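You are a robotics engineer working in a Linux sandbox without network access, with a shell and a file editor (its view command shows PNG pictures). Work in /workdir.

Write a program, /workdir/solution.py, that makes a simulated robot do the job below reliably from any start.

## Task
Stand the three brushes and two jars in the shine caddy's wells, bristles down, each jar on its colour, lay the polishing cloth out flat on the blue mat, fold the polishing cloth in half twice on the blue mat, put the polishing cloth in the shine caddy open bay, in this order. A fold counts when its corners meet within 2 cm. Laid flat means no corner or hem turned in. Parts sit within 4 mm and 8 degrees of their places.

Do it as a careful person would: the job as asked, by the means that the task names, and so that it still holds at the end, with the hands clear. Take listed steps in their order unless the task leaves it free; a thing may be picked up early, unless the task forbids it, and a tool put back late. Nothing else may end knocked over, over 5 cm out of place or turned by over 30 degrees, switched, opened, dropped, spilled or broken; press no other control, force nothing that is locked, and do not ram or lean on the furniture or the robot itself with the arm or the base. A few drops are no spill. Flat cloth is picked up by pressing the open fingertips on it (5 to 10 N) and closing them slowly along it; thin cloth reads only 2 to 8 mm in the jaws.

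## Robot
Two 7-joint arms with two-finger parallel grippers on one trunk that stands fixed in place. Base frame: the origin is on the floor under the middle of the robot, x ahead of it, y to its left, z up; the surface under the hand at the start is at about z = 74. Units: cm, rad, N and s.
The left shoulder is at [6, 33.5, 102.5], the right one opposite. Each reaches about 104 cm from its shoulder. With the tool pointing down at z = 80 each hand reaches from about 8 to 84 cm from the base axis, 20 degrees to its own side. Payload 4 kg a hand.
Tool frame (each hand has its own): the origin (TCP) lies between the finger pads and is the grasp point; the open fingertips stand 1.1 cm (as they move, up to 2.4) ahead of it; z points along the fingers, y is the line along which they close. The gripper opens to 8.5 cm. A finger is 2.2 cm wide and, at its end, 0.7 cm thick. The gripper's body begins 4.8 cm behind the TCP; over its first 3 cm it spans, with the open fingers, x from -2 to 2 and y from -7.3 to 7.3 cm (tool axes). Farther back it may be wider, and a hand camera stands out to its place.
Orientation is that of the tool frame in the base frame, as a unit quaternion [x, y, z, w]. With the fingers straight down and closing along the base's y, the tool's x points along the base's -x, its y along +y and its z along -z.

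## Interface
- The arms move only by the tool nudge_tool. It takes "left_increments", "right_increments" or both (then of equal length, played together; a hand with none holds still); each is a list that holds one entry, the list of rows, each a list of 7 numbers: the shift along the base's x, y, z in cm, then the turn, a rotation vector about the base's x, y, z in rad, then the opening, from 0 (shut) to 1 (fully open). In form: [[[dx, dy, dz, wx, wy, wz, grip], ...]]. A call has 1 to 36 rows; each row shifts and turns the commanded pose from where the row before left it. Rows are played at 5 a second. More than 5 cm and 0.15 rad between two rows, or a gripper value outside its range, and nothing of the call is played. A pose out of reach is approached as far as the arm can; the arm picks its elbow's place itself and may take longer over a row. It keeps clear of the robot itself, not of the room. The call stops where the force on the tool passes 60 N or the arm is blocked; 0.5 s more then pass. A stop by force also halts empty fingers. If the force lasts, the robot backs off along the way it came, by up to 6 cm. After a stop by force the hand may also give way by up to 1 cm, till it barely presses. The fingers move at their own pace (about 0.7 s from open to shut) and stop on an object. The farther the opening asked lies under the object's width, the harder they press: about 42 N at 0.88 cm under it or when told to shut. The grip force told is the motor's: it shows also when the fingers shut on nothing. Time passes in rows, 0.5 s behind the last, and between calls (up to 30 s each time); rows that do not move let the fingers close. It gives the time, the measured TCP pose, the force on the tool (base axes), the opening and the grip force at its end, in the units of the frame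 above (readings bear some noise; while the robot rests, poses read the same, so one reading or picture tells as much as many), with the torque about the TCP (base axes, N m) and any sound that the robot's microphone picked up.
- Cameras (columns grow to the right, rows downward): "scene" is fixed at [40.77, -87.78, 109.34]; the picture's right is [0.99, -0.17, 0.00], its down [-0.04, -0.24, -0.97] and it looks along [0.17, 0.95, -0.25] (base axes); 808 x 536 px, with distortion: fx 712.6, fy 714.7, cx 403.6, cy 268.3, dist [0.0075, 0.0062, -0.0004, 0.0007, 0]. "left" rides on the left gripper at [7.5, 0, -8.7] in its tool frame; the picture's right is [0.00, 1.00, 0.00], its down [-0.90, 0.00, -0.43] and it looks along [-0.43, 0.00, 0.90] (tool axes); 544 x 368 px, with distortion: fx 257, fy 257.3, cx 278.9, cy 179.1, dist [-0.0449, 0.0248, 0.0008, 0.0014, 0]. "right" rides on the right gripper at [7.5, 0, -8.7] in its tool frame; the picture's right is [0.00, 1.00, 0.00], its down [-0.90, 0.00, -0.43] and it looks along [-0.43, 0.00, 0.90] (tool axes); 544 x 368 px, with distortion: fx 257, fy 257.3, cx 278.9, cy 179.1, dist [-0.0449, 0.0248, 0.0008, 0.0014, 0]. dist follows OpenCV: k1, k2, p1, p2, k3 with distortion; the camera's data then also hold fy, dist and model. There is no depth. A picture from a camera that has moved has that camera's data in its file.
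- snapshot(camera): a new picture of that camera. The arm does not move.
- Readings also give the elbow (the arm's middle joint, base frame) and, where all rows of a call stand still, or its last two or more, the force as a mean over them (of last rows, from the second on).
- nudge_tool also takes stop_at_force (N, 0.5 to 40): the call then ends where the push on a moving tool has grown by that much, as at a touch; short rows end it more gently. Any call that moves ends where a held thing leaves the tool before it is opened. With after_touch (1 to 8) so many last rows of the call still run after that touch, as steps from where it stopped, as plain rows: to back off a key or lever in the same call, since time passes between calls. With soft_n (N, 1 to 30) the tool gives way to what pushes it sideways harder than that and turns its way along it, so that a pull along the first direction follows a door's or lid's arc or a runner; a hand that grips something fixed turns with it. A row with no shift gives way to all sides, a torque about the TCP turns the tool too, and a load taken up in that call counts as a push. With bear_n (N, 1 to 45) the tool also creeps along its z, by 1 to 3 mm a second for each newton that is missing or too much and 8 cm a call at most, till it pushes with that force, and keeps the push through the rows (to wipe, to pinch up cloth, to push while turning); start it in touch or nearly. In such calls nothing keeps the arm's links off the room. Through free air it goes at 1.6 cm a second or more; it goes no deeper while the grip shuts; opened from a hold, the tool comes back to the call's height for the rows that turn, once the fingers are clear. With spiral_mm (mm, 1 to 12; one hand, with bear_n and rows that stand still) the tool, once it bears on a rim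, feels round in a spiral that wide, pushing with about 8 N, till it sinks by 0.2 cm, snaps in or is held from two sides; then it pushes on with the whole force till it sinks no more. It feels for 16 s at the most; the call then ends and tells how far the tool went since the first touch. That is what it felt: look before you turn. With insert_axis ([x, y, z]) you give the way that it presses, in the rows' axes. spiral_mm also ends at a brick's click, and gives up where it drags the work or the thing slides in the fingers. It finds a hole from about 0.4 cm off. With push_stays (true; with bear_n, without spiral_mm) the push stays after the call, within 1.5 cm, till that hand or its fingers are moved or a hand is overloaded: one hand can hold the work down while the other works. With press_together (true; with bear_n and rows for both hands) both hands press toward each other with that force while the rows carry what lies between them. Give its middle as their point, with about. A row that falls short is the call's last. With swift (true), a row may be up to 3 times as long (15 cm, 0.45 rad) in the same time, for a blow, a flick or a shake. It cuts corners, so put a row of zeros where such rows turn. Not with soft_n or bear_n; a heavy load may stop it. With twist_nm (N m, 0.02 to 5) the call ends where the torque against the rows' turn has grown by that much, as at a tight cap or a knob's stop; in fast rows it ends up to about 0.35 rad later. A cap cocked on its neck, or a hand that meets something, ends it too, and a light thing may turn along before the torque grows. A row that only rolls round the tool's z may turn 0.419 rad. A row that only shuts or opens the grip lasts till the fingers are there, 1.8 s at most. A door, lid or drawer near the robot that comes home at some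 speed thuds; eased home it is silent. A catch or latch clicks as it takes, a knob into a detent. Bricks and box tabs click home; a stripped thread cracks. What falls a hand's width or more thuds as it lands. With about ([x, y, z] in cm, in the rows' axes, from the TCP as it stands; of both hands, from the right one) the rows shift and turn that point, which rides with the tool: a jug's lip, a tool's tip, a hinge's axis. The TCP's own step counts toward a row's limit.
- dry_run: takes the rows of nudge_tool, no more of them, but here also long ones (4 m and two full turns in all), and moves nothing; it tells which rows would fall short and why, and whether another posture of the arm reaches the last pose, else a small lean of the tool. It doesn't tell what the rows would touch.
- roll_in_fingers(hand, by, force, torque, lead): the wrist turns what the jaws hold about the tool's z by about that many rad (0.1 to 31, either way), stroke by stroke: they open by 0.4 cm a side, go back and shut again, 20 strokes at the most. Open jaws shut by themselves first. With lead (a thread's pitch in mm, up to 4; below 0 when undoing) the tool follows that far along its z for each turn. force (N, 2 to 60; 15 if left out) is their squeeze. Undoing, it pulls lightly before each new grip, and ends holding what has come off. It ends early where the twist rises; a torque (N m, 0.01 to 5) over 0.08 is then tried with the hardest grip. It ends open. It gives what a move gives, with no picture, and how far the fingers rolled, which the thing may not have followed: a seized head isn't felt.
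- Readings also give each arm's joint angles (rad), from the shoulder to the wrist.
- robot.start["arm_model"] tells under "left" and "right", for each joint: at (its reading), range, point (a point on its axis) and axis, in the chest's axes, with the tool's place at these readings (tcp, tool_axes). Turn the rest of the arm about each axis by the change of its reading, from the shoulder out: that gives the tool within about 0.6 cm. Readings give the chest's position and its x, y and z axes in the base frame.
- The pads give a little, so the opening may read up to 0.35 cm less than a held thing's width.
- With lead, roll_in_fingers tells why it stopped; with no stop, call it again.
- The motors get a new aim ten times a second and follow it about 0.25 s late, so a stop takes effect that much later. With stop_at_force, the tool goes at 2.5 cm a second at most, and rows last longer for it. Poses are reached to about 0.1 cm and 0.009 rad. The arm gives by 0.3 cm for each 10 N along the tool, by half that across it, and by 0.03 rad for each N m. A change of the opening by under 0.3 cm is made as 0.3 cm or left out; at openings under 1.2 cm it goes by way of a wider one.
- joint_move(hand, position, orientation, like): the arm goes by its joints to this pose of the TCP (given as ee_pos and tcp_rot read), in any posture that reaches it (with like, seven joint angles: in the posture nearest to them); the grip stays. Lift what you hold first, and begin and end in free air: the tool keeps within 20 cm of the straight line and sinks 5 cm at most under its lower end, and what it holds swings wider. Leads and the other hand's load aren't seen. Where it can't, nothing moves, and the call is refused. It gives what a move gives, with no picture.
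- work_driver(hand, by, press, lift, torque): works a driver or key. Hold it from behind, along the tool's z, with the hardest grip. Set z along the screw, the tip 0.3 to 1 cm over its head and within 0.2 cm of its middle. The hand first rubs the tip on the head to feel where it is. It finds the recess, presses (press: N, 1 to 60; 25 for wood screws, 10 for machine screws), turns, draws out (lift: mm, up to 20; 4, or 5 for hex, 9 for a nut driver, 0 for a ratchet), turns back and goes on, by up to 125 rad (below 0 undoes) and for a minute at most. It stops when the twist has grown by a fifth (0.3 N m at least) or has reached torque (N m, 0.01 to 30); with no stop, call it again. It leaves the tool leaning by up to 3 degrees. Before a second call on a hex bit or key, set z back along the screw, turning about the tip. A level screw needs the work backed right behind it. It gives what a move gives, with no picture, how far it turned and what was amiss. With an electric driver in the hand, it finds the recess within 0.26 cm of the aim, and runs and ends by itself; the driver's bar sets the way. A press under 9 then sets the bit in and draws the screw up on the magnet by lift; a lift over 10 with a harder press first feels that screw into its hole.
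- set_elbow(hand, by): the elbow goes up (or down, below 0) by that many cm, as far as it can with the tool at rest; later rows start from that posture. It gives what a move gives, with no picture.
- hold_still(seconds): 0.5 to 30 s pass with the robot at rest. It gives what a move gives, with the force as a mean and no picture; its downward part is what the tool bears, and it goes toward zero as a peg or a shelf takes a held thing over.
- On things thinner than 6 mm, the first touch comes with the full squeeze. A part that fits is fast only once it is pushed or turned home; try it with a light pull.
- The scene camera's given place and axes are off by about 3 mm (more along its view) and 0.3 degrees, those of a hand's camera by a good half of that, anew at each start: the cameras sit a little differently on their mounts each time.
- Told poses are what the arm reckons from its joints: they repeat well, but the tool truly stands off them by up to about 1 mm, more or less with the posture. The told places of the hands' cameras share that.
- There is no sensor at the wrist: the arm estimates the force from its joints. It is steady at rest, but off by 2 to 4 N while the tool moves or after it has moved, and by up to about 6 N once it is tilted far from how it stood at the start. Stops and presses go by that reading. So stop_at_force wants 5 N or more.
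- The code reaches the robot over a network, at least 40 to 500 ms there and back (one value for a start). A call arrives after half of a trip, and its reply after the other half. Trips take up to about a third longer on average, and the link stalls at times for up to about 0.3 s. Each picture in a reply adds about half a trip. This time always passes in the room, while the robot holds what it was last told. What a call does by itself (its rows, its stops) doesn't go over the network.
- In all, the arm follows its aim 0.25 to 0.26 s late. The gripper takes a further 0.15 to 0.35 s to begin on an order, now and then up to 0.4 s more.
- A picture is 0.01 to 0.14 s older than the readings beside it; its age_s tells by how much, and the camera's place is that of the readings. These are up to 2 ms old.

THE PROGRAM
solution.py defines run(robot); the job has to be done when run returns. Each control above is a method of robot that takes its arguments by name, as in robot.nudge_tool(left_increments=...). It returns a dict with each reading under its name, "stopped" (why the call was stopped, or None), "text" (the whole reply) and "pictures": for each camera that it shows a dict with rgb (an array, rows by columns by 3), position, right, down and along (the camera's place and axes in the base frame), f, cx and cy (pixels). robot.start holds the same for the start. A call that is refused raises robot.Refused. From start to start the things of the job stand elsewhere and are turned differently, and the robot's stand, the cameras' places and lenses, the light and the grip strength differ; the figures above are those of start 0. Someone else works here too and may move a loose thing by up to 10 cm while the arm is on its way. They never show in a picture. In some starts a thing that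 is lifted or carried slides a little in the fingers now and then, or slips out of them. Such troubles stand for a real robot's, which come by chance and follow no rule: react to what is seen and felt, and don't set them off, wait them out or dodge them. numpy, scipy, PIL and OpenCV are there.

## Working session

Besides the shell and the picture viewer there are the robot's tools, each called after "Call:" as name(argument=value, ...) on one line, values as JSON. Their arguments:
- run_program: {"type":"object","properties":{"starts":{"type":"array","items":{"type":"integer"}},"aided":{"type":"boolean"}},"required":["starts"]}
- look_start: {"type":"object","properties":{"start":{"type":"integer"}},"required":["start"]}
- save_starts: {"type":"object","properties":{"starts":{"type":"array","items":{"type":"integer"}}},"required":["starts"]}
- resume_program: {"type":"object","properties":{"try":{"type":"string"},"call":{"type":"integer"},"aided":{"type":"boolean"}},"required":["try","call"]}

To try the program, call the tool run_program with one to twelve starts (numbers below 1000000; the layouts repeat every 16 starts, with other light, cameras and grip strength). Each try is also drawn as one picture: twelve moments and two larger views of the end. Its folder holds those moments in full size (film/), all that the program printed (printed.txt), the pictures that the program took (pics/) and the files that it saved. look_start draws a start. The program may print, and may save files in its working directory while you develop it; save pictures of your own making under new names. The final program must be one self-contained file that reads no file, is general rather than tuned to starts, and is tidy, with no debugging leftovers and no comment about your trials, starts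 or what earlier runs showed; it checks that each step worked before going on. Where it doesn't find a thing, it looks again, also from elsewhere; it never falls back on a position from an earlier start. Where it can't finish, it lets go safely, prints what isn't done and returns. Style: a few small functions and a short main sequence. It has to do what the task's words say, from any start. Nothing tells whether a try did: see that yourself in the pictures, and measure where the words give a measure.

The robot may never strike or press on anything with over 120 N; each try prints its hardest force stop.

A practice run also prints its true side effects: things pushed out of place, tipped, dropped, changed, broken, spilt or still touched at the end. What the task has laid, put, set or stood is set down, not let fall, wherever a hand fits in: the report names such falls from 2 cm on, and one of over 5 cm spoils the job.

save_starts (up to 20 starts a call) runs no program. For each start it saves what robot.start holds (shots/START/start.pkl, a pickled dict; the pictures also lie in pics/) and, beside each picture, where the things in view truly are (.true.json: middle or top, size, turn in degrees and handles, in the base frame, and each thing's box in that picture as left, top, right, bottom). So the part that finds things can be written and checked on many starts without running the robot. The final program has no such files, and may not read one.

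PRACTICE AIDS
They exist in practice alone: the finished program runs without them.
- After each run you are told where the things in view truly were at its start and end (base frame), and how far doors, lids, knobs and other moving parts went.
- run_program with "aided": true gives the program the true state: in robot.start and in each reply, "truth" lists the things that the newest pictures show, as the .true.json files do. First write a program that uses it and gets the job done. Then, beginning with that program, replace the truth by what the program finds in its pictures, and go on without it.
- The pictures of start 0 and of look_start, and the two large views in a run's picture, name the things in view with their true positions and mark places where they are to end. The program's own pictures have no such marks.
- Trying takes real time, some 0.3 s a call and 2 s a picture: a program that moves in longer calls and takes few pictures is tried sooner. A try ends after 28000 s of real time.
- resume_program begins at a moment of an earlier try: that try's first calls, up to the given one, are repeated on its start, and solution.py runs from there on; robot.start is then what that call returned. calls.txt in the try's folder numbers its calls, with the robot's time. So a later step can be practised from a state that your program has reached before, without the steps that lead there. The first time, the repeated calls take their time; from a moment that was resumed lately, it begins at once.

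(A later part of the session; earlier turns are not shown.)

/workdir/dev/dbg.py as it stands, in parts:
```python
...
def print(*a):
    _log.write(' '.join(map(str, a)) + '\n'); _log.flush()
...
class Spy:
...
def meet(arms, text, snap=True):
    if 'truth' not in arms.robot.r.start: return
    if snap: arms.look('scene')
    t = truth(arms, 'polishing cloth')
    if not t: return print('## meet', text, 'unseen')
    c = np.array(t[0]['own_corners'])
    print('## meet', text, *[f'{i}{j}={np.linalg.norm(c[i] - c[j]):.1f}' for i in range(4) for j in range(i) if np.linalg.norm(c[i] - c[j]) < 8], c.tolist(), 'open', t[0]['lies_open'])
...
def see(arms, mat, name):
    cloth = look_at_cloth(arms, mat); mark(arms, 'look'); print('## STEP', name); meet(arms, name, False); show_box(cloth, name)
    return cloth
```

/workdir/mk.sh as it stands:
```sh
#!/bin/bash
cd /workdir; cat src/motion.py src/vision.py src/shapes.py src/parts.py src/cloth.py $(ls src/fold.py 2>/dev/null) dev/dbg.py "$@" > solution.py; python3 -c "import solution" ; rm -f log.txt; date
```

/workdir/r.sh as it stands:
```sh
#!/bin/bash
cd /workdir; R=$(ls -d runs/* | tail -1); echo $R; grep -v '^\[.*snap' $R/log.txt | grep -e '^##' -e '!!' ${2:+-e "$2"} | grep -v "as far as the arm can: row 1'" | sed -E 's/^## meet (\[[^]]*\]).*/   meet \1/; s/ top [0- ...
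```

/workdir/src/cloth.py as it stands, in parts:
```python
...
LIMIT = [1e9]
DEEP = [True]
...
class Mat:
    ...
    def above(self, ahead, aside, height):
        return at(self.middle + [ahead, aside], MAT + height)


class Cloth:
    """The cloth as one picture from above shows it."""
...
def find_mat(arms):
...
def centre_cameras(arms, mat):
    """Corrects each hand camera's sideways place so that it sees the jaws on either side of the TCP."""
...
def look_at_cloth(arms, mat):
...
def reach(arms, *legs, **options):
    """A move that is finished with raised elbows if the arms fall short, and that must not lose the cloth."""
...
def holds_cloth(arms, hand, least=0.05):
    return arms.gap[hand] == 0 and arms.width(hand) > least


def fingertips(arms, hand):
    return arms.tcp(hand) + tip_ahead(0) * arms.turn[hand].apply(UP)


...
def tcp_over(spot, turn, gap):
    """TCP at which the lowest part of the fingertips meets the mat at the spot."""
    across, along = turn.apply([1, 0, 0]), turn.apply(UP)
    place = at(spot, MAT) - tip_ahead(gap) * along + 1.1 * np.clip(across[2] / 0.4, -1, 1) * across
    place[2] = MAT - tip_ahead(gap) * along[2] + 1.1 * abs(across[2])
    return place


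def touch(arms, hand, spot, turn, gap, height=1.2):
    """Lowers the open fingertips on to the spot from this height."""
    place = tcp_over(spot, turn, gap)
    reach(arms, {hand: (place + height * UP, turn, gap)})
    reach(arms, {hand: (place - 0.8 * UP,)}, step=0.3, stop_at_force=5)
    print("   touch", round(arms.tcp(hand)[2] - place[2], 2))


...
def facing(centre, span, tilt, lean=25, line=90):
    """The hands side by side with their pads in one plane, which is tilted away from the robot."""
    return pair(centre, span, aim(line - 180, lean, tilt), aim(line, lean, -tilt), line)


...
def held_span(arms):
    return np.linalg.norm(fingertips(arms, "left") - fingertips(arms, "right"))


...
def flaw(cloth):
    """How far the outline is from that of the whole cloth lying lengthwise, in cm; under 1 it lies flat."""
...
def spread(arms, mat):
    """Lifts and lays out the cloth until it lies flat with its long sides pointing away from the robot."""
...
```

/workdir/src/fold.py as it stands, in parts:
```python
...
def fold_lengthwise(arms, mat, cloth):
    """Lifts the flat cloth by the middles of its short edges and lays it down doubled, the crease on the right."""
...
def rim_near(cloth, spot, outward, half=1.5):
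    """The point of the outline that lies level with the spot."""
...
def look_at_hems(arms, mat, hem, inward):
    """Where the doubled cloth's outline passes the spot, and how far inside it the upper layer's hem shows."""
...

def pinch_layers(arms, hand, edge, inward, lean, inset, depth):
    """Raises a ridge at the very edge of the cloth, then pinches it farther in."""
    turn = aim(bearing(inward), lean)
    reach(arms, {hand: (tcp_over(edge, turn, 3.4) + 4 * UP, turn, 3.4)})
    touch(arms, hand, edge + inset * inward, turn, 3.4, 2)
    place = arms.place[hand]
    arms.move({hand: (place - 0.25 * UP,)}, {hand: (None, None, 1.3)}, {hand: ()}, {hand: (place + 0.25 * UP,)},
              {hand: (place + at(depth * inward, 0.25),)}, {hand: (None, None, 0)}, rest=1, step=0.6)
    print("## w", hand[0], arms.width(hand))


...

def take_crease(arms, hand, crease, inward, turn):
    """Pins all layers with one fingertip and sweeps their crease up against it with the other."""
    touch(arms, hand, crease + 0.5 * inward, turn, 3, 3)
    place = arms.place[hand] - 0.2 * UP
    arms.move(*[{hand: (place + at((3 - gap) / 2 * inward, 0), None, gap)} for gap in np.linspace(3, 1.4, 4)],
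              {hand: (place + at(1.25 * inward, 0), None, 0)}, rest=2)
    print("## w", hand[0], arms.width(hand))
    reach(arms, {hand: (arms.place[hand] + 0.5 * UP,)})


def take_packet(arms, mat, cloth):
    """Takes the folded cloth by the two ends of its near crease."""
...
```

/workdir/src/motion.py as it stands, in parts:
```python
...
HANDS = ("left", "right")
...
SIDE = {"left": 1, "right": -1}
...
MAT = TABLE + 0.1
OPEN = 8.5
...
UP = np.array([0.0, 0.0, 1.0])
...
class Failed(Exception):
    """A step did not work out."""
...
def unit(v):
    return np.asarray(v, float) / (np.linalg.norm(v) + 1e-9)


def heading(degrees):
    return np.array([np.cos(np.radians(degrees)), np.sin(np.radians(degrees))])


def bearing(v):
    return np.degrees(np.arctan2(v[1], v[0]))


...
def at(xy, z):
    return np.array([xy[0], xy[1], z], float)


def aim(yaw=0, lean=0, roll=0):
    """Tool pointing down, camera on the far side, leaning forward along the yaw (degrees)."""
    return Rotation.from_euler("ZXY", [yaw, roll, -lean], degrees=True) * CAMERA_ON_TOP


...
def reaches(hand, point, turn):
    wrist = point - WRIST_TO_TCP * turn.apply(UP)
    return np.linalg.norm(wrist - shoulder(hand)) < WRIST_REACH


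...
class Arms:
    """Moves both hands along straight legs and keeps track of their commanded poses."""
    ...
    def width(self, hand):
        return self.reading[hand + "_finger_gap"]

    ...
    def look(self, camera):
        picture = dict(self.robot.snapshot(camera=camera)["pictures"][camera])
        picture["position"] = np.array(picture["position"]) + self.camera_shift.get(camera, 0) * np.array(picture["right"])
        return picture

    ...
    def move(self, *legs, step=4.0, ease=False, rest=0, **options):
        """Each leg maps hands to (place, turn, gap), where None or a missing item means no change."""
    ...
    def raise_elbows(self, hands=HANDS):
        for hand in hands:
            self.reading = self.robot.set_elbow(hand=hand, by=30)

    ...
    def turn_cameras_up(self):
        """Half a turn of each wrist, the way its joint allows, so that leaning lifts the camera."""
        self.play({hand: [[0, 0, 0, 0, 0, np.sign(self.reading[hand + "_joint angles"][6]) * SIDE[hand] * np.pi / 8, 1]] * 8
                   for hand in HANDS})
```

```bash
cd /workdir; ./r.sh 70 | grep -v -e '## look' -e STEP
```

```text
runs/065_start11
## mat [70.8  3. ] 21.0
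## jaws [1.3900000000000006, -1.5500000000000007]
## jaws [1.4600000000000006, -1.5000000000000007]
## meet start [[85.8, -8.5, 74.5], [53.5, -9.7, 74.2], [53.5, 15.9, 74.2], [85.8, 16.1, 74.2]] open 0.98
## box start [69.8  3.5] [32.6 24.9 31.8 24.8] [0.8 0.1 0.3 0.1] [25.4 33.3] 799
## hand corner
## swept [ 1.1 -0.9  2.1]
## hand corner
## swept [ 3.7 -1.2  0.6]
## hand corner
## swept [0.2 0.4 3.7]
## hand corner
## swept [0.8 1.1 1.8]
## meet ironed [[85.6, -8.5, 74.6], [53.5, -9.7, 74.2], [53.5, 15.8, 74.2], [85.9, 16.2, 74.2]] open 0.97
## box ironed [69.7  3.4] [32.4 24.9 31.6 24.9] [0.7 0.  0.2 0.1] [25.4 33.2] 794
## flaw [69.7  3.4] [32.4 24.9 31.6 24.9] [0.7 0.  0.2 0.1] 0.1 794
## skew 2.3 [-1.1  0.4] 2
## meet ironed [[86.9, -9.7, 74.4], [54.3, -9.6, 74.2], [54.1, 16.2, 74.2], [86.5, 15.7, 74.2]] open 0.99
## box ironed [70.5  3.2] [32.2 25.2 32.2 25.2] [0.3 0.2 0.1 0.1] [25.6 32.7] 815
## flaw [70.5  3.2] [32.2 25.2 32.2 25.2] [0.3 0.2 0.1 0.1] 0.2 815
## skew -0.4 [-0.3  0.2] -1
## w r 0.2
## w l 0.2
## meet hang1 21=0.9 30=0.5 [[86.3, 12.2, 76.3], [53.5, 12.6, 76.0], [53.1, 13.3, 76.5], [85.8, 12.3, 76.5]] open 0.12
## meet f1 21=0.2 30=0.6 [[86.5, 7.8, 74.2], [53.6, 8.9, 74.4], [53.4, 8.9, 74.5], [86.1, 8.3, 74.2]] open 0.51
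## box f1 [69.9  2.5] [33.1 13.  32.1 13. ] [1.  0.4 0.2 0.2] [13.2 33. ] 420
## hand hems [-0.   -0.09] 1.95 0.012 0.005
## meet pulled 21=0.2 30=0.7 [[86.5, 7.8, 74.2], [53.6, 8.9, 74.4], [53.6, 8.9, 74.6], [85.9, 8.1, 74.5]] open 0.5
## hand hems [-0.01 -0.38] 0.3 0.16 0.004
## meet pulled 21=0.4 30=0.9 [[86.5, 7.8, 74.3], [53.7, 8.9, 74.6], [54.1, 8.8, 74.6], [85.6, 7.9, 74.5]] open 0.51
## hand hems [0. 0.] 0.95 0.14 0.002
## w l 0.28
## hand hems [-0.   -0.21] 1.7 0.246 0.0
## w l 0.32
## w r 0.32
## meet took2 21=0.5 30=1.1 [[84.8, 8.6, 74.3], [55.8, 9.7, 74.6], [56.3, 9.6, 74.7], [83.7, 8.5, 74.6]] open 0.46
## meet hang 10=3.3 20=3.3 21=0.9 30=2.1 31=3.4 32=3.0 [[76.0, 10.4, 78.2], [72.8, 9.8, 78.0], [72.9, 9.5, 78.8], [75.7, 8.9, 79.6]] open 0.1
## meet laid old 10=2.2 20=2.6 21=0.8 30=1.6 31=2.1 32=2.4 [[72.4, 9.9, 75.8], [71.0, 9.2, 74.2], [70.3, 9.5, 74.3], [71.7, 8.5, 76.0]] open 0.25
## [0.5 1.4 0.6] [0.5 0.  2.4]
## meet hang 10=1.3 20=1.5 21=0.6 30=1.7 31=2.1 32=1.8 [[84.6, 9.3, 78.2], [83.3, 9.4, 78.4], [83.2, 8.9, 78.7], [84.6, 8.4, 79.7]] open 0.08
## meet laid comb 10=1.3 20=2.0 21=1.1 30=1.6 31=1.0 32=0.7 [[72.9, 9.8, 74.7], [72.2, 8.8, 74.2], [71.1, 9.0, 74.3], [71.5, 9.1, 74.9]] open 0.26
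## [1.5 0.  0.8] [ 0.9 -0.4 -0.1]
## meet hang 10=1.4 20=1.7 21=0.9 30=1.8 31=2.4 32=2.0 [[77.5, 9.7, 78.0], [76.2, 9.2, 78.0], [76.3, 8.7, 78.7], [77.9, 9.3, 79.7]] open 0.08
## meet laid bay 10=1.6 20=2.0 21=1.3 30=1.8 31=1.5 32=0.8 [[72.9, 10.0, 74.4], [72.4, 8.5, 74.2], [71.2, 8.9, 74.2], [71.3, 9.4, 74.8]] open 0.26
## [1.6 1.4 2.9] [ 2.   0.2 -0.5]
## meet f2 10=1.5 20=2.0 21=1.2 30=1.6 31=1.4 32=0.7 [[73.0, 9.9, 74.3], [72.4, 8.5, 74.2], [71.3, 8.9, 74.2], [71.5, 9.4, 74.7]] open 0.26
## box f2 [64.8  3.3] [17.  12.5 16.4 14.3] [0.1 0.9 0.2 1.5] [14.1 17.1] 218
## w l 0.52
## w r 0.68
## meet hang 10=1.7 20=1.3 21=0.7 30=3.1 31=3.9 32=3.3 [[78.1, 8.4, 78.8], [76.8, 7.4, 78.5], [77.0, 7.7, 79.1], [79.1, 7.6, 81.6]] open 0.08
## meet laid bay 10=1.6 20=1.5 21=1.2 30=2.8 31=3.0 32=1.8 [[72.0, 8.5, 75.3], [72.1, 7.4, 74.2], [71.0, 7.9, 74.3], [69.3, 8.0, 75.0]] open 0.25
## [ 1.  -0.1  1.6] [ 2.5 -2.1 -0.4]
## meet moved 10=1.6 20=1.6 21=1.2 30=2.8 31=2.9 32=1.7 [[72.1, 8.5, 75.3], [72.1, 7.4, 74.2], [71.0, 7.9, 74.3], [69.4, 8.0, 74.9]] open 0.27
## box moved [63.7  2.3] [17.3 12.5 16.2 13.9] [0.3 1.1 0.3 1. ] [13.7 17.2] 217
```

```bash
cd /workdir; cat src/shapes.py src/parts.py
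```

```text
# ---------------------------------------------------------------- finding rigid things by their edges
# A pose is (x, y, z of the foot, yaw). An edge point is (u, v, normal u, normal v, lowest and highest height);
# its normal points to the side where the thing's tint is weaker.

def circle(u, v, radius, low, high, sign=1):
    return [[*([u, v] + radius * heading(a)), *(sign * heading(a)), low, high] for a in range(0, 360, 12)]


def oblong(u, v, long, wide, low, high, sign=1):
    across, along = (np.linspace(0.6 - size / 2, size / 2 - 0.6, 6 + int(1.5 * size)) for size in (wide, long))
    return ([[u + s * long / 2, v + t, s * sign, 0, low, high] for s in (1, -1) for t in across]
            + [[u + t, v + s * wide / 2, 0, s * sign, low, high] for s in (1, -1) for t in along])


def leaning(profile, tilt):
    """Edges, seen from above, of a round thing given as (height, radius) that leans along u; and its middle's height."""
    heights = np.linspace(profile[0][0], profile[-1][0], 60)
    rings = [[[*(np.interp(h, *np.transpose(profile)) * heading(a)), h - heights.mean()] for a in range(0, 360, 6)] for h in heights]
    points = Rotation.from_euler("y", tilt, degrees=True).apply(np.vstack(rings))
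    middle, cells = -points[:, 2].min(), np.round(points[:, :2] / 0.05).astype(np.int32) + 120
    mask = np.zeros((240, 240), np.uint8)
    for ring in cells.reshape(60, -1, 2):
        cv2.fillConvexPoly(mask, ring, 1)
    mask = cv2.morphologyEx(mask, cv2.MORPH_CLOSE, disc(3))
    rim = (cv2.findContours(mask, cv2.RETR_EXTERNAL, cv2.CHAIN_APPROX_NONE)[0][0][:, 0] - 120) * 0.05
    edges = []
    for spot, step in zip(rim[::6], (np.roll(rim, -4, 0) - np.roll(rim, 4, 0))[::6]):
        away = np.linalg.norm(points[:, :2] - spot, axis=1)
        near = points[away < away.min() + 0.04, 2] + middle
        edges.append([*spot, *unit([-step[1], step[0]]), near.min(), near.max()])
    return edges, middle


def axes_of(pose):
    return np.array([heading(pose[3]), heading(pose[3] + 90)])


def spot_on(pose, u, v):
    return pose[:2] + np.array([u, v]) @ axes_of(pose)


class Shape:
    """The edges of a thing, and the mix of colour channels in which they show."""

    def __init__(self, tint, edges, contrast, cell, yaws=(0,)):
        self.tint, self.edges = np.array(tint, np.float32), np.array(edges)
        self.contrast, self.cell, self.yaws = contrast, cell, yaws

    def shade(self, rgb):
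        return np.log(rgb.astype(np.float32) + 12) @ self.tint

    def slopes(self, plan):
        """How the tint falls off across a map, with weak edges damped and strong ones levelled."""
        down, across = np.gradient(-cv2.GaussianBlur(self.shade(plan.rgb), (0, 0), 1.0))
        return np.array([across, down]) / (np.hypot(across, down) + self.contrast / 6)

    def search(self, picture, foot, low, high, count=1):
        """The likeliest poses of the thing, standing on the level foot between the corners low and high."""
        heights = np.round(self.edges[:, 4:].sum(1) / self.cell / 10) * self.cell * 5
        plans = {height: Plan(picture, foot + height, low, high, self.cell) for height in set(heights)}
        slopes = {height: self.slopes(plan) for height, plan in plans.items()}
        half = int(np.linalg.norm(self.edges[:, :2], axis=1).max() / self.cell) + 1
        scores = []
        for yaw in self.yaws:
            scores.append(0)
            for height, slope in slopes.items():
                edges, axes = self.edges[heights == height], axes_of([0, 0, 0, yaw])
                column, row = np.round(edges[:, :2] @ axes / self.cell).astype(int).T + half
                for layer, weights in zip(slope, (edges[:, 2:4] @ axes).T):
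                    kernel = np.zeros((2 * half + 1, 2 * half + 1), np.float32)
                    np.add.at(kernel, (row, column), weights)
                    scores[-1] += cv2.filter2D(layer, -1, kernel, borderType=cv2.BORDER_CONSTANT)
        best, turn, xy = np.max(scores, 0), np.argmax(scores, 0), plans[heights[0]].xy
        poses = []
        for _ in range(count):
            cell = np.unravel_index(np.argmax(best), best.shape)
            poses.append(np.array([*xy[cell], foot, self.yaws[turn[cell]]]))
            best[np.linalg.norm(xy - xy[cell], axis=2) < 2] = -np.inf
        return poses

    def fit(self, picture, pose, reach=0.5, level=False):
        """The pose that best explains the edges near a guess, and the share of the edge points that agree."""
        pose = np.array(pose, float)
        for span in (reach, 0.6 * reach, 0.2, 0.15, 0.15):
            arm, normal = self.edges[:, :2] @ axes_of(pose), self.edges[:, 2:4] @ axes_of(pose)
            outward = np.sum((pose[:2] + arm - picture["position"][:2]) * normal, axis=1)
            z = pose[2] + np.where(outward < 0, self.edges[:, 4], self.edges[:, 5])
            steps = np.arange(-span - 0.1, span + 0.101, 0.02)
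            xy = (pose[:2] + arm)[:, None] + steps[:, None] * normal[:, None]
            shade = cv2.GaussianBlur(self.shade(sample(picture, np.dstack([xy, 0 * xy[..., 0] + z[:, None]]))), (9, 1), 2)
            drop = shade[:, :-10] - shade[:, 10:]
            offset, weight = steps[5 + np.argmax(drop, 1)], np.clip(drop.max(1) / self.contrast, 0, 1)
            rates = np.column_stack([normal, outward / (picture["position"][2] - z) * (not level), np.radians(
                arm[:, 0] * normal[:, 1] - arm[:, 1] * normal[:, 0]) * (len(self.yaws) > 1)])
            change = least_squares(lambda d: np.r_[weight * (rates @ d - offset), 0.1 * d], np.zeros(4),
                                   loss="cauchy", f_scale=span / 4).x
            pose += change
        return pose, np.mean((weight > 0.5) & (np.abs(rates @ change - offset) < 0.09))

    def find(self, picture, feet, middle, count=1, half=(27, 20)):
        """Fitted poses with their agreement, the best first and no two at one place."""
        low, high = np.subtract(middle[:2], half), np.add(middle[:2], half)
        fits = [self.fit(picture, pose, 3 * self.cell) for foot in feet for pose in self.search(picture, foot, low, high, count)]
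        found = []
        for pose, agreement in sorted(fits, key=lambda fit: -fit[1]):
            if all(np.linalg.norm(pose[:2] - other[:2]) > 2.5 for other, _ in found):
                found.append((pose, agreement))
        return found


JAR_WELLS, DAUBER_WELLS, BRUSH_SLOT = [(7.4, 5.6), (14.6, 5.6)], [(14.6, -0.2), (7.4, -0.2)], (11.0, -6.0)
BAY_MIDDLE, BAY_LONG, BAY_WIDE = -6.65, 21.3, 16.8
CADDY_HEIGHT, CADDY_FLOOR = 2.8, 0.8

CADDY = Shape([1, 0, -0.6], oblong(0, 0, 36, 18.2, 2.8, 2.8) + oblong(*BRUSH_SLOT, 10.2, 3.8, 2.8, 2.8, -1)
              + sum((circle(*well, 2.5, 2.8, 2.8, -1) for well in JAR_WELLS), [])
              + sum((circle(*well, 1.6, 2.8, 2.8, -1) for well in DAUBER_WELLS), []), 0.1, 0.3, range(-90, 91, 2))
JAR = Shape([0, 1, 0], circle(0, 0, 1.93, 4.2, 4.2) + circle(0, 0, 1.68, 4.2, 4.2, -1), 0.08, 0.08)
DAUBER = Shape([0, 1, 0], circle(0, 0, 1.5, 1.5, 2.6) + circle(0, 0, 0.87, 7.0, 7.0), 0.1, 0.1)
BRUSH = Shape([1, -2, 1], oblong(0, 0, 10, 3.6, 2.2, 3.5), 0.15, 0.2, range(-90, 90, 4))


def tipped_shapes(tint, profile, tilts, contrast):
    """(shape, tilt, height of the middle) of a round thing at each of the tilts."""
    outlines = [leaning(profile, tilt) for tilt in tilts]
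    return [(Shape(tint, edges, contrast, 0.2, range(-180, 180, 12) if tilt % 180 else (0,)), tilt, middle)
            for tilt, (edges, middle) in zip(tilts, outlines)]


TIPPED_JARS = tipped_shapes([0, 0, -1], [(0, 2.4), (4.2, 2.4)], (40, 90, 180), 0.3)
TIPPED_DAUBERS = tipped_shapes([0, 1, 0], [(1.45, 1.5), (2.7, 1.5), (3.3, 0.75), (6.4, 0.78), (7.1, 0.87), (7.6, 0.7), (7.8, 0.3)],
                               (25, 50, 75, 98), 0.1)


# ---------------------------------------------------------------- standing the parts in the caddy

Part = namedtuple("Part", "name shape tipped height discs radius width grip sure")
JAR_PART = Part("jar", JAR, TIPPED_JARS, 4.2, [0], 2.4, 4.8, 4.6, 0.7)
BRUSH_PART = Part("shine brush", BRUSH, [], 4.0, [-3.4, 0, 3.4], 2.0, 3.6, 4.6, 0.55)
DAUBER_PART = Part("dauber brush", DAUBER, TIPPED_DAUBERS, 7.8, [0], 1.5, 1.75, 7.2, 0.58)
GRIP_LEAN = 35
HOVER = TABLE + 12.5


def look_down(arms, spot, z, yaw=0, lean=25, gap=OPEN):
    """A picture by the right hand from straight above the spot."""
    turn = aim(yaw, lean)
    arms.move({"right": (at(arms.place["right"], max(arms.place["right"][2], HOVER)),)},
              {"right": (at(spot[:2] - turn.apply(CAMERA)[:2], z), turn, gap)}, rest=1)
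    return arms.look("right")


def view_caddy(arms, near=None):
    """The caddy's pose and a picture from above it."""
    for spot in [near] * (near is not None) + list(np.array([(69.0, -22), (66, -36), (66, -6)])):
        picture = look_down(arms, spot, TABLE + 24)
        caddy, agreement = CADDY.find(picture, [TABLE], spot, half=(30, 30))[0]
        if np.linalg.norm(caddy[:2] - spot[:2]) > 4 and agreement > 0.3:
            picture = look_down(arms, caddy, TABLE + 24)
            caddy, agreement = CADDY.fit(picture, caddy, 0.8)
        print("## caddy", caddy, round(agreement, 2))
        if agreement > 0.35:
            return caddy, picture
    raise Failed("the caddy was not found")


def views_around(arms, caddy, picture):
    """The picture in hand, then pictures from other places around the caddy."""
    yield picture
    for shift in ((6, 10), (6, -10), (-12, 8), (-12, -8)):
        yield look_down(arms, caddy[:2] + shift, TABLE + 24)


def redness(picture, spot, z):
    colours = sample(picture, [[at(spot[:2] + 1.3 * heading(a), z) for a in range(0, 360, 10)]])[0] + 4.0
    return np.percentile(colours[:, 0] / colours[:, 2], 70)


def place_of(caddy, well):
    """The pose of a part that stands in the well."""
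    return np.array([*spot_on(caddy, *well), caddy[2] + CADDY_FLOOR, caddy[3]])


def apart(pose, others, distance):
    return all(np.linalg.norm(pose[:2] - other[:2]) > distance for other in others)


def upright_parts(picture, caddy, part, seated):
    """Poses of the parts of one kind that stand upright outside the wells given as seated."""
    found = part.shape.find(picture, caddy[2] + np.array([0.5, CADDY_HEIGHT]), caddy, 4)
    print("##  ", part.name, [(pose.round(1).tolist(), round(agreement, 2)) for pose, agreement in found[:3]])
    return [pose for pose, agreement in found
            if agreement > part.sure and apart(pose, [place_of(caddy, well) for well in seated], 2.0)]


def is_seated(picture, caddy, part, well):
    pose, agreement = part.shape.fit(picture, place_of(caddy, well), 0.3, level=True)
    print("## seated?", part.name, pose - place_of(caddy, well), round(agreement, 2))
    return agreement > 0.75 * part.sure and np.linalg.norm(pose[:2] - spot_on(caddy, *well)) < 0.35


def grip_part(arms, part, place, turn, gap):
    """Comes down on the place with open fingers and shuts them."""
    arms.move({"right": (at(place, max(HOVER, place[2] + 3)), turn, gap)})
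    if not arms.move({"right": (place,)}, step=0.6, stop_at_force=6) and arms.tcp("right")[2] > place[2] + 0.8:
        raise Failed(f"the fingers met something on their way to the {part.name}")
    arms.move({"right": (None, None, 0)}, rest=1)
    print("## width", arms.width("right"))
    if arms.width("right") < part.width - 0.7:
        raise Failed(f"the {part.name} was missed")


def take_part(arms, part, pose, yaw):
    """Looks at an upright part from close by and grips it."""
    gap = part.width + 1.8
    pose, agreement = part.shape.fit(look_down(arms, pose, HOVER, yaw, GRIP_LEAN, gap + 1), pose, 0.8)
    print("## close", pose, round(agreement, 2), true_pose(arms, pose))
    if agreement < 0.7 * part.sure:
        raise Failed(f"the {part.name} has been moved")
    grip_part(arms, part, pose[:3] + part.grip * UP, aim(pose[3] if part is BRUSH_PART else yaw, GRIP_LEAN), gap)


def bring(arms, part, *legs, **options):
    """A move after which the right hand must still hold the part."""
    arms.move(*({"right": leg} for leg in legs), **options)
    if arms.width("right") < 0.3 * part.width or "left the tool" in arms.reading["text"]:
        raise Failed(f"the {part.name} slipped out of the fingers")


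def carry_level(part, pose, caddy, well, others):
    """The lowest level for the part's foot at which it clears the caddy and the other parts on its way."""
    corner = spot_on(caddy, 1, well[1])
    way = np.vstack([np.linspace(pose[:2], corner, 20), np.linspace(corner, spot_on(caddy, *well), 10)])
    way = np.vstack([way + u * heading(caddy[3]) for u in part.discs])
    tops = [place[2] + other.height + 0.8 for other, place in others for u in other.discs
            if np.linalg.norm(way - spot_on(place, u, 0), axis=1).min() < part.radius + other.radius + 0.7]
    return max([caddy[2] + CADDY_HEIGHT + 1.4, pose[2] + 1.5] + tops)


def sight_well(arms, part, caddy, well, z):
    """Holds the part short of its well; the poses of the caddy and of the part as one picture shows them."""
    for _ in range(3):
        bring(arms, part, (at(spot_on(caddy, 1, well[1]), z), aim(caddy[3], GRIP_LEAN)), ease=True, rest=1, step=3)
        picture = arms.look("right")
        seen, agreement = CADDY.fit(picture, caddy, 0.6)
        if agreement > 0.3:
            break
        caddy = CADDY.find(picture, [TABLE], caddy, half=(30, 30))[0][0]
    else:
        raise Failed("the wells are not in sight")
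    held, part_seen = np.array([*arms.tcp("right") - part.grip * UP, caddy[3]]), 0
    if part is not DAUBER_PART:
        held, part_seen = part.shape.fit(picture, held, 0.6)
    print("## held", held, round(part_seen, 2), true_pose(arms, held), "caddy", round(agreement, 2), true_pose(arms, seen, 1))
    return seen, held


def seat_part(arms, part, caddy, well, level):
    """Carries the held part over its well, lines it up by sight and lowers it in; True if it went in."""
    z = level + part.grip
    bring(arms, part, (at(arms.place["right"], z),), ease=True, step=1.5)
    caddy, held = sight_well(arms, part, caddy, well, z)
    goal = place_of(caddy, well)[:3] + arms.place["right"] - held[:3]
    turn = aim(angles(arms.turn["right"])[0] + (caddy[3] - held[3]) * (part is BRUSH_PART), GRIP_LEAN)
    bring(arms, part, (at(goal, z), turn), (goal + 3.2 * UP,), ease=True, step=3)
    bring(arms, part, (goal - 0.5 * UP,), step=0.25, stop_at_force=6)
    print("## lowered", arms.tcp("right") - goal, arms.force("right"))
    if arms.tcp("right")[2] > goal[2] + 1.3:
        bring(arms, part, (), rest=1, bear_n=8, spiral_mm=4, insert_axis=[0, 0, -1])
        print("## spiral", arms.tcp("right") - goal, arms.force("right"))
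    return arms.tcp("right")[2] < goal[2] + 1.3


def set_in_bay(arms, part, caddy, others, turn):
    """Lowers the held part on to the freest spot of the bay."""
    def room(spot):
        return min([9] + [np.linalg.norm(spot_on(caddy, *spot) - spot_on(pose, u, 0)) for other, pose in others for u in other.discs])
    spot = spot_on(caddy, *max([(u, v) for u in (-10.5, -7, -3.5) for v in (0, -3.5, 3.5)], key=room))
    bring(arms, part, (at(arms.place["right"], HOVER + 1),), (at(spot, HOVER + 1), turn), ease=True, step=3)
    bring(arms, part, (at(spot, caddy[2] + CADDY_FLOOR + 0.5),), step=0.4, stop_at_force=5)


def release_part(arms):
    if arms.gap["right"] == 0:
        arms.move({"right": (None, None, min(arms.width("right") + 1.3, OPEN))}, rest=1)
    arms.move({"right": (at(arms.place["right"], max(arms.place["right"][2], HOVER)),)}, step=2)


def find_tipped(picture, caddy, part, middle, half, taken):
    """(agreement, pose, tilt, height of the middle) of what looks most like a part that has tipped over."""
    wells = [place_of(caddy, well) for well in JAR_WELLS]
    return max([(0, None, 0, 0)] + [(agreement, pose, tilt, height) for shape, tilt, height in part.tipped
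                for pose, agreement in shape.find(picture, [caddy[2] + CADDY_FLOOR], middle, 4, half)
                if apart(pose, taken, 3) and apart(pose, wells, 1.5)], key=lambda found: found[0])


def stand_up(arms, part, caddy, pose, others):
    """Grips a tipped part across its axis, turns it upright as far as the arm allows and sets it in the bay."""
    agreement, pose, tilt, height = find_tipped(look_down(arms, pose, HOVER + 3), caddy, part, pose, (9, 9), [p for _, p in others])
    print("## tipped", agreement, pose, tilt, height, truth(arms, part.name))
    if agreement < 0.5:
        raise Failed(f"the {part.name} is not to be made out")
    yaw = wrap(pose[3], 180)
    by = min(tilt, 98) * (1 if abs(wrap(pose[3])) <= 90 or part is JAR_PART and tilt >= 90 else -1)
    lean = np.clip(20 - by / 2, -22, 60)
    place = at(pose, max(pose[2] + height, caddy[2] + CADDY_FLOOR + 2.3))
    if not reaches("right", at(place, HOVER), aim(yaw, lean)):
        lean, by = GRIP_LEAN, 0
    grip_part(arms, part, place, aim(yaw, lean), part.width + 2.2)
    set_in_bay(arms, part, caddy, others, aim(0, lean + by))


def next_step(arms, caddy, picture, jobs, seated):
    """Seats the first part that stands ready, else stands one up that has tipped over."""
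    todo = [(part, well) for part, well in jobs if well not in seated]
    for picture in views_around(arms, caddy, picture):
        loose = [(part, pose) for part in {part.name: part for part, _ in todo}.values()
                 for pose in upright_parts(picture, caddy, part, seated)]
        others = loose + [(part, place_of(caddy, well)) for part, well in jobs if well in seated]
        for part, well in todo:
            poses = [pose for kind, pose in loose if kind is part and (part is not JAR_PART or
                     (redness(picture, pose, pose[2] + part.height) > 1.3) == (well == jobs[-2][1]))]
            if poses:
                pose = min(poses, key=lambda pose: pose[1])
                others = [other for other in others if other[1] is not pose]
                level = max(carry_level(part, pose, caddy, well, others), (caddy[2] + 7) * (len(loose) < len(todo)))
                take_part(arms, part, pose, caddy[3])
                if seat_part(arms, part, caddy, well, level):
                    return seated.append(well)
                return set_in_bay(arms, part, caddy, others, arms.turn["right"])
        for part, _ in todo:
            agreement, pose = find_tipped(picture, caddy, part, caddy, (27, 20), [pose for _, pose in others])[:2]
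            if agreement > 0.55:
                return stand_up(arms, part, caddy, pose, others)
    raise Failed(f"the {todo[0][0].name} was not found")


def stand_parts(arms):
    """Stands the brushes and jars in their wells, in an order that leaves room for the fingers."""
    caddy, _ = view_caddy(arms)
    caddy, picture = view_caddy(arms, caddy)
    black, brown = sorted(JAR_WELLS, key=lambda well: redness(picture, place_of(caddy, well), caddy[2] + CADDY_FLOOR))
    jobs = [(DAUBER_PART, DAUBER_WELLS[0]), (BRUSH_PART, BRUSH_SLOT), (DAUBER_PART, DAUBER_WELLS[1]),
            (JAR_PART, brown), (JAR_PART, black)]
    seated = []
    for _ in range(20):
        try:
            next_step(arms, caddy, picture, jobs, seated)
        except Failed as trouble:
            print("## trouble", trouble)
        release_part(arms)
        if len(seated) == len(jobs):
            picture = look_down(arms, spot_on(caddy, 9, 0), TABLE + 20)
            caddy = CADDY.fit(picture, caddy, 0.6)[0]
            seated = [well for part, well in jobs if is_seated(picture, caddy, part, well)]
            if len(seated) == len(jobs):
                return caddy
        caddy, picture = view_caddy(arms, caddy)
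    raise Failed("not all parts stand in their wells")
```

```bash
cd /workdir; python3 - <<'EOF'
f=open('src/fold.py').read()
a=f.index('def pinch_layers'); b=f.index('def take_crease')
f=f[:a]+'''def pinch_layers(arms, hand, edge, inward, lean, depth, meanwhile):
    """Raises a ridge at the very edge of the cloth, then pinches it farther in; True if the fingers hold it."""
    turn = aim(bearing(inward), lean)
    reach(arms, {hand: (tcp_over(edge, turn, 3.4) + 4 * UP, turn, 3.4)})
    touch(arms, hand, edge, turn, 3.4, 2)
    place = arms.place[hand]
    arms.move({hand: (place - 0.25 * UP,)}, {hand: (None, None, 1.3)}, {hand: ()}, {hand: (place + 0.25 * UP,), **meanwhile},
              {hand: ()}, {hand: (place + at(depth * inward, 0.25),)}, {hand: (None, None, 0)}, rest=1, step=0.6)
    print("## w", hand[0], arms.width(hand))
    if not holds_cloth(arms, hand, 0.145):
        arms.move({hand: (place, None, 4)}, {hand: (place + 3 * UP,)}, rest=1)
    return holds_cloth(arms, hand)


def take_both_hems(arms, mat, hem, crease):
    """The right hand draws the upper layer back a little, so that the left one gets hold of the lower layer too."""
    inward = unit(crease - hem)
    turn = aim(bearing(-inward), 45)
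    reach(arms, {"right": (tcp_over(crease, turn, 3.4) + 5 * UP, turn, 3.4)})
    touch(arms, "right", crease - 3 * inward, turn, 3.4, 2)
    pulled = np.zeros(2)
    for _ in range(7):
        hem, strip = look_at_hems(arms, mat, hem, inward)
        if strip > 0.42:
            break
        pulled += 0.45 * inward
        reach(arms, {"right": (arms.place["right"] + at(0.45 * inward, 0),)}, step=0.3, rest=1)
    depth = 0.5 + max(strip - np.linalg.norm(pulled), 0.2)
    if not pinch_layers(arms, "left", hem + 0.15 * inward, inward, 28, depth, {"right": (arms.place["right"] + at(-pulled, 0.2),)}):
        raise Failed("the hems could not be pinched")
    reach(arms, {"right": (arms.place["right"] + 2 * UP,)}, {"right": (arms.place["right"] + at(3 * inward, 6),)})


def lay_packet(arms, place, yaw, path):
    """Lets the cloth hang from the crease held and draws it along a path of (ahead, height, tilt) to the place."""
    span = held_span(arms)

    def pose(ahead, height, least):
        poses = [facing(place + at(ahead * heading(yaw), height), span, tilt, 32, yaw + 90) for tilt in range(least, 56)]
        return next((pose for pose in poses if all(reaches(hand, *pose[hand]) for hand in HANDS)), poses[-1])

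    start = (fingertips(arms, "left") + fingertips(arms, "right")) / 2
    reach(arms, facing(at(start + [6 * (start[0] < 63), 0, 0], place[2] + 19.5), span, 15, 32), step=2)
    reach(arms, pose(*path[0]), ease=True, rest=4, step=2)
    meet(arms, "hang")
    reach(arms, *[pose(*point) for point in path[1:]], step=1.5)
    meet(arms, f"laid{path[-1][2]}")


def leave_packet(arms):
    arms.move({hand: (None, None, 2.6) for hand in HANDS}, rest=1)
    reach(arms, {hand: (arms.place[hand] - 4 * arms.turn[hand].apply(UP) + UP,) for hand in HANDS},
          {hand: (arms.place[hand] + [-4, 6 * SIDE[hand], 14],) for hand in HANDS})


def fold_crosswise(arms, mat, cloth):
    """Lifts the doubled cloth by its middle line and lays it down in four, the new crease towards the robot."""
    frame = cloth.frame()
    leftward = heading(bearing(frame[0] + frame[3] - frame[1] - frame[2]) + 90)
    hem, crease = (rim_near(cloth, frame.mean(0) + 6.4 * side * leftward, side * leftward) for side in (1, -1))
    arms.raise_elbows()
    take_both_hems(arms, mat, hem, crease)
    crease = rim_near(Cloth(arms.look("right"), mat, MAT + 0.4), crease, -leftward)
    if not any(pinch_layers(arms, "right", crease + inset * leftward, leftward, 38, 0.4, {}) for inset in (0.3, 0.6, 0.9)):
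        raise Failed("the crease could not be pinched")
    meet(arms, "took2")
    for t in TILTS:
        lay_packet(arms, mat.above(-13.5, 0, 0), 0, [(24, 19.5, 30), (24, 16.3, 30), (18, 14.3, 30), (13, 11.8, 30),
                                                     (5.5, 5.8, max(t, 22)), (2, 2.8, t), (0, 1.3 + t / 50, t)])
    leave_packet(arms)


INTO_BAY = [(15, 19.5, 15), (15, 15.5, 15), (11.5, 12.8, 20), (5, 5.8, 20), (1.8, 2.7, 10), (0, 1.5, 8)]
TILTS = [25]


'''+f[b:]
open('src/fold.py','w').write(f)
EOF
cat > dev/u5.py <<'EOF'
def close_up(arms, mat, cloth):
    corner = cloth.frame()[0]
    turn = aim(-20, 30)
    reach(arms, {'left': (at(corner - [4, -1], MAT + 6), turn, OPEN)}, rest=1)
    print('## hand stack'); arms.look('left')
def run(robot):
    arms = Arms(Spy(robot))
    key = int(abs(robot.start['left_ee_pos'][0]) * 100 + 0.5)
    DEEP[0] = key % 2 == 0
    TILTS[:] = np.roll([10, 22, 35], key // 2 % 3).tolist()
    LIMIT[0] = 520
    print('## deep', DEEP[0], TILTS)
    arms.turn_cameras_up()
    arms.move({'right': ([50, -38, 102], aim(30, 30))})
    try:
        mat = find_mat(arms)
        print('## mat', mat.middle, mat.left)
        centre_cameras(arms, mat)
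        try:
            cloth = spread(arms, mat)
        except Failed:
            cloth = look_at_cloth(arms, mat)
            if flaw(cloth) > 1.8: raise
        fold_lengthwise(arms, mat, cloth)
        cloth = see(arms, mat, 'f1')
        fold_crosswise(arms, mat, cloth)
        cloth = see(arms, mat, 'f2')
        close_up(arms, mat, cloth)
        take_packet(arms, mat, cloth)
        lay_packet(arms, mat.above(-13.5, 0, 0), 0, INTO_BAY)
        leave_packet(arms)
        cloth = see(arms, mat, 'moved')
        close_up(arms, mat, cloth)
    except Failed as trouble:
        print('## FAILED', trouble)
EOF
./mk.sh dev/u5.py; cat sl.sh
```

```text
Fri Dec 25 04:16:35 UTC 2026
#!/bin/bash
# short log of a batch
for r in /workdir/runs/$1*; do echo "== $(basename $r) $(grep -o 't=[0-9./]*' $r/log.txt | tail -1)"; grep -e '^##' -e '!!' $r/log.txt | grep -v "as far as the arm can: row 1'" | grep -E -- "${2:-.}" | sed -E "s/\[\[.*\]\]//; s/top [0-9.]+ //; s/^## //; s/edges.*//; s/\{\}//; s/'//g; s/ +/ /g; s/, approached as far as the arm can: row [0-9]+ \(row [0-9]+//; s/(!!.{60}).*/\1/; s/: \(/:/g; s/\)//g; s/open /o/; s/False //" | uniq | tr '\n' ';' | cut -c1-${3:-900}; echo; done
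```

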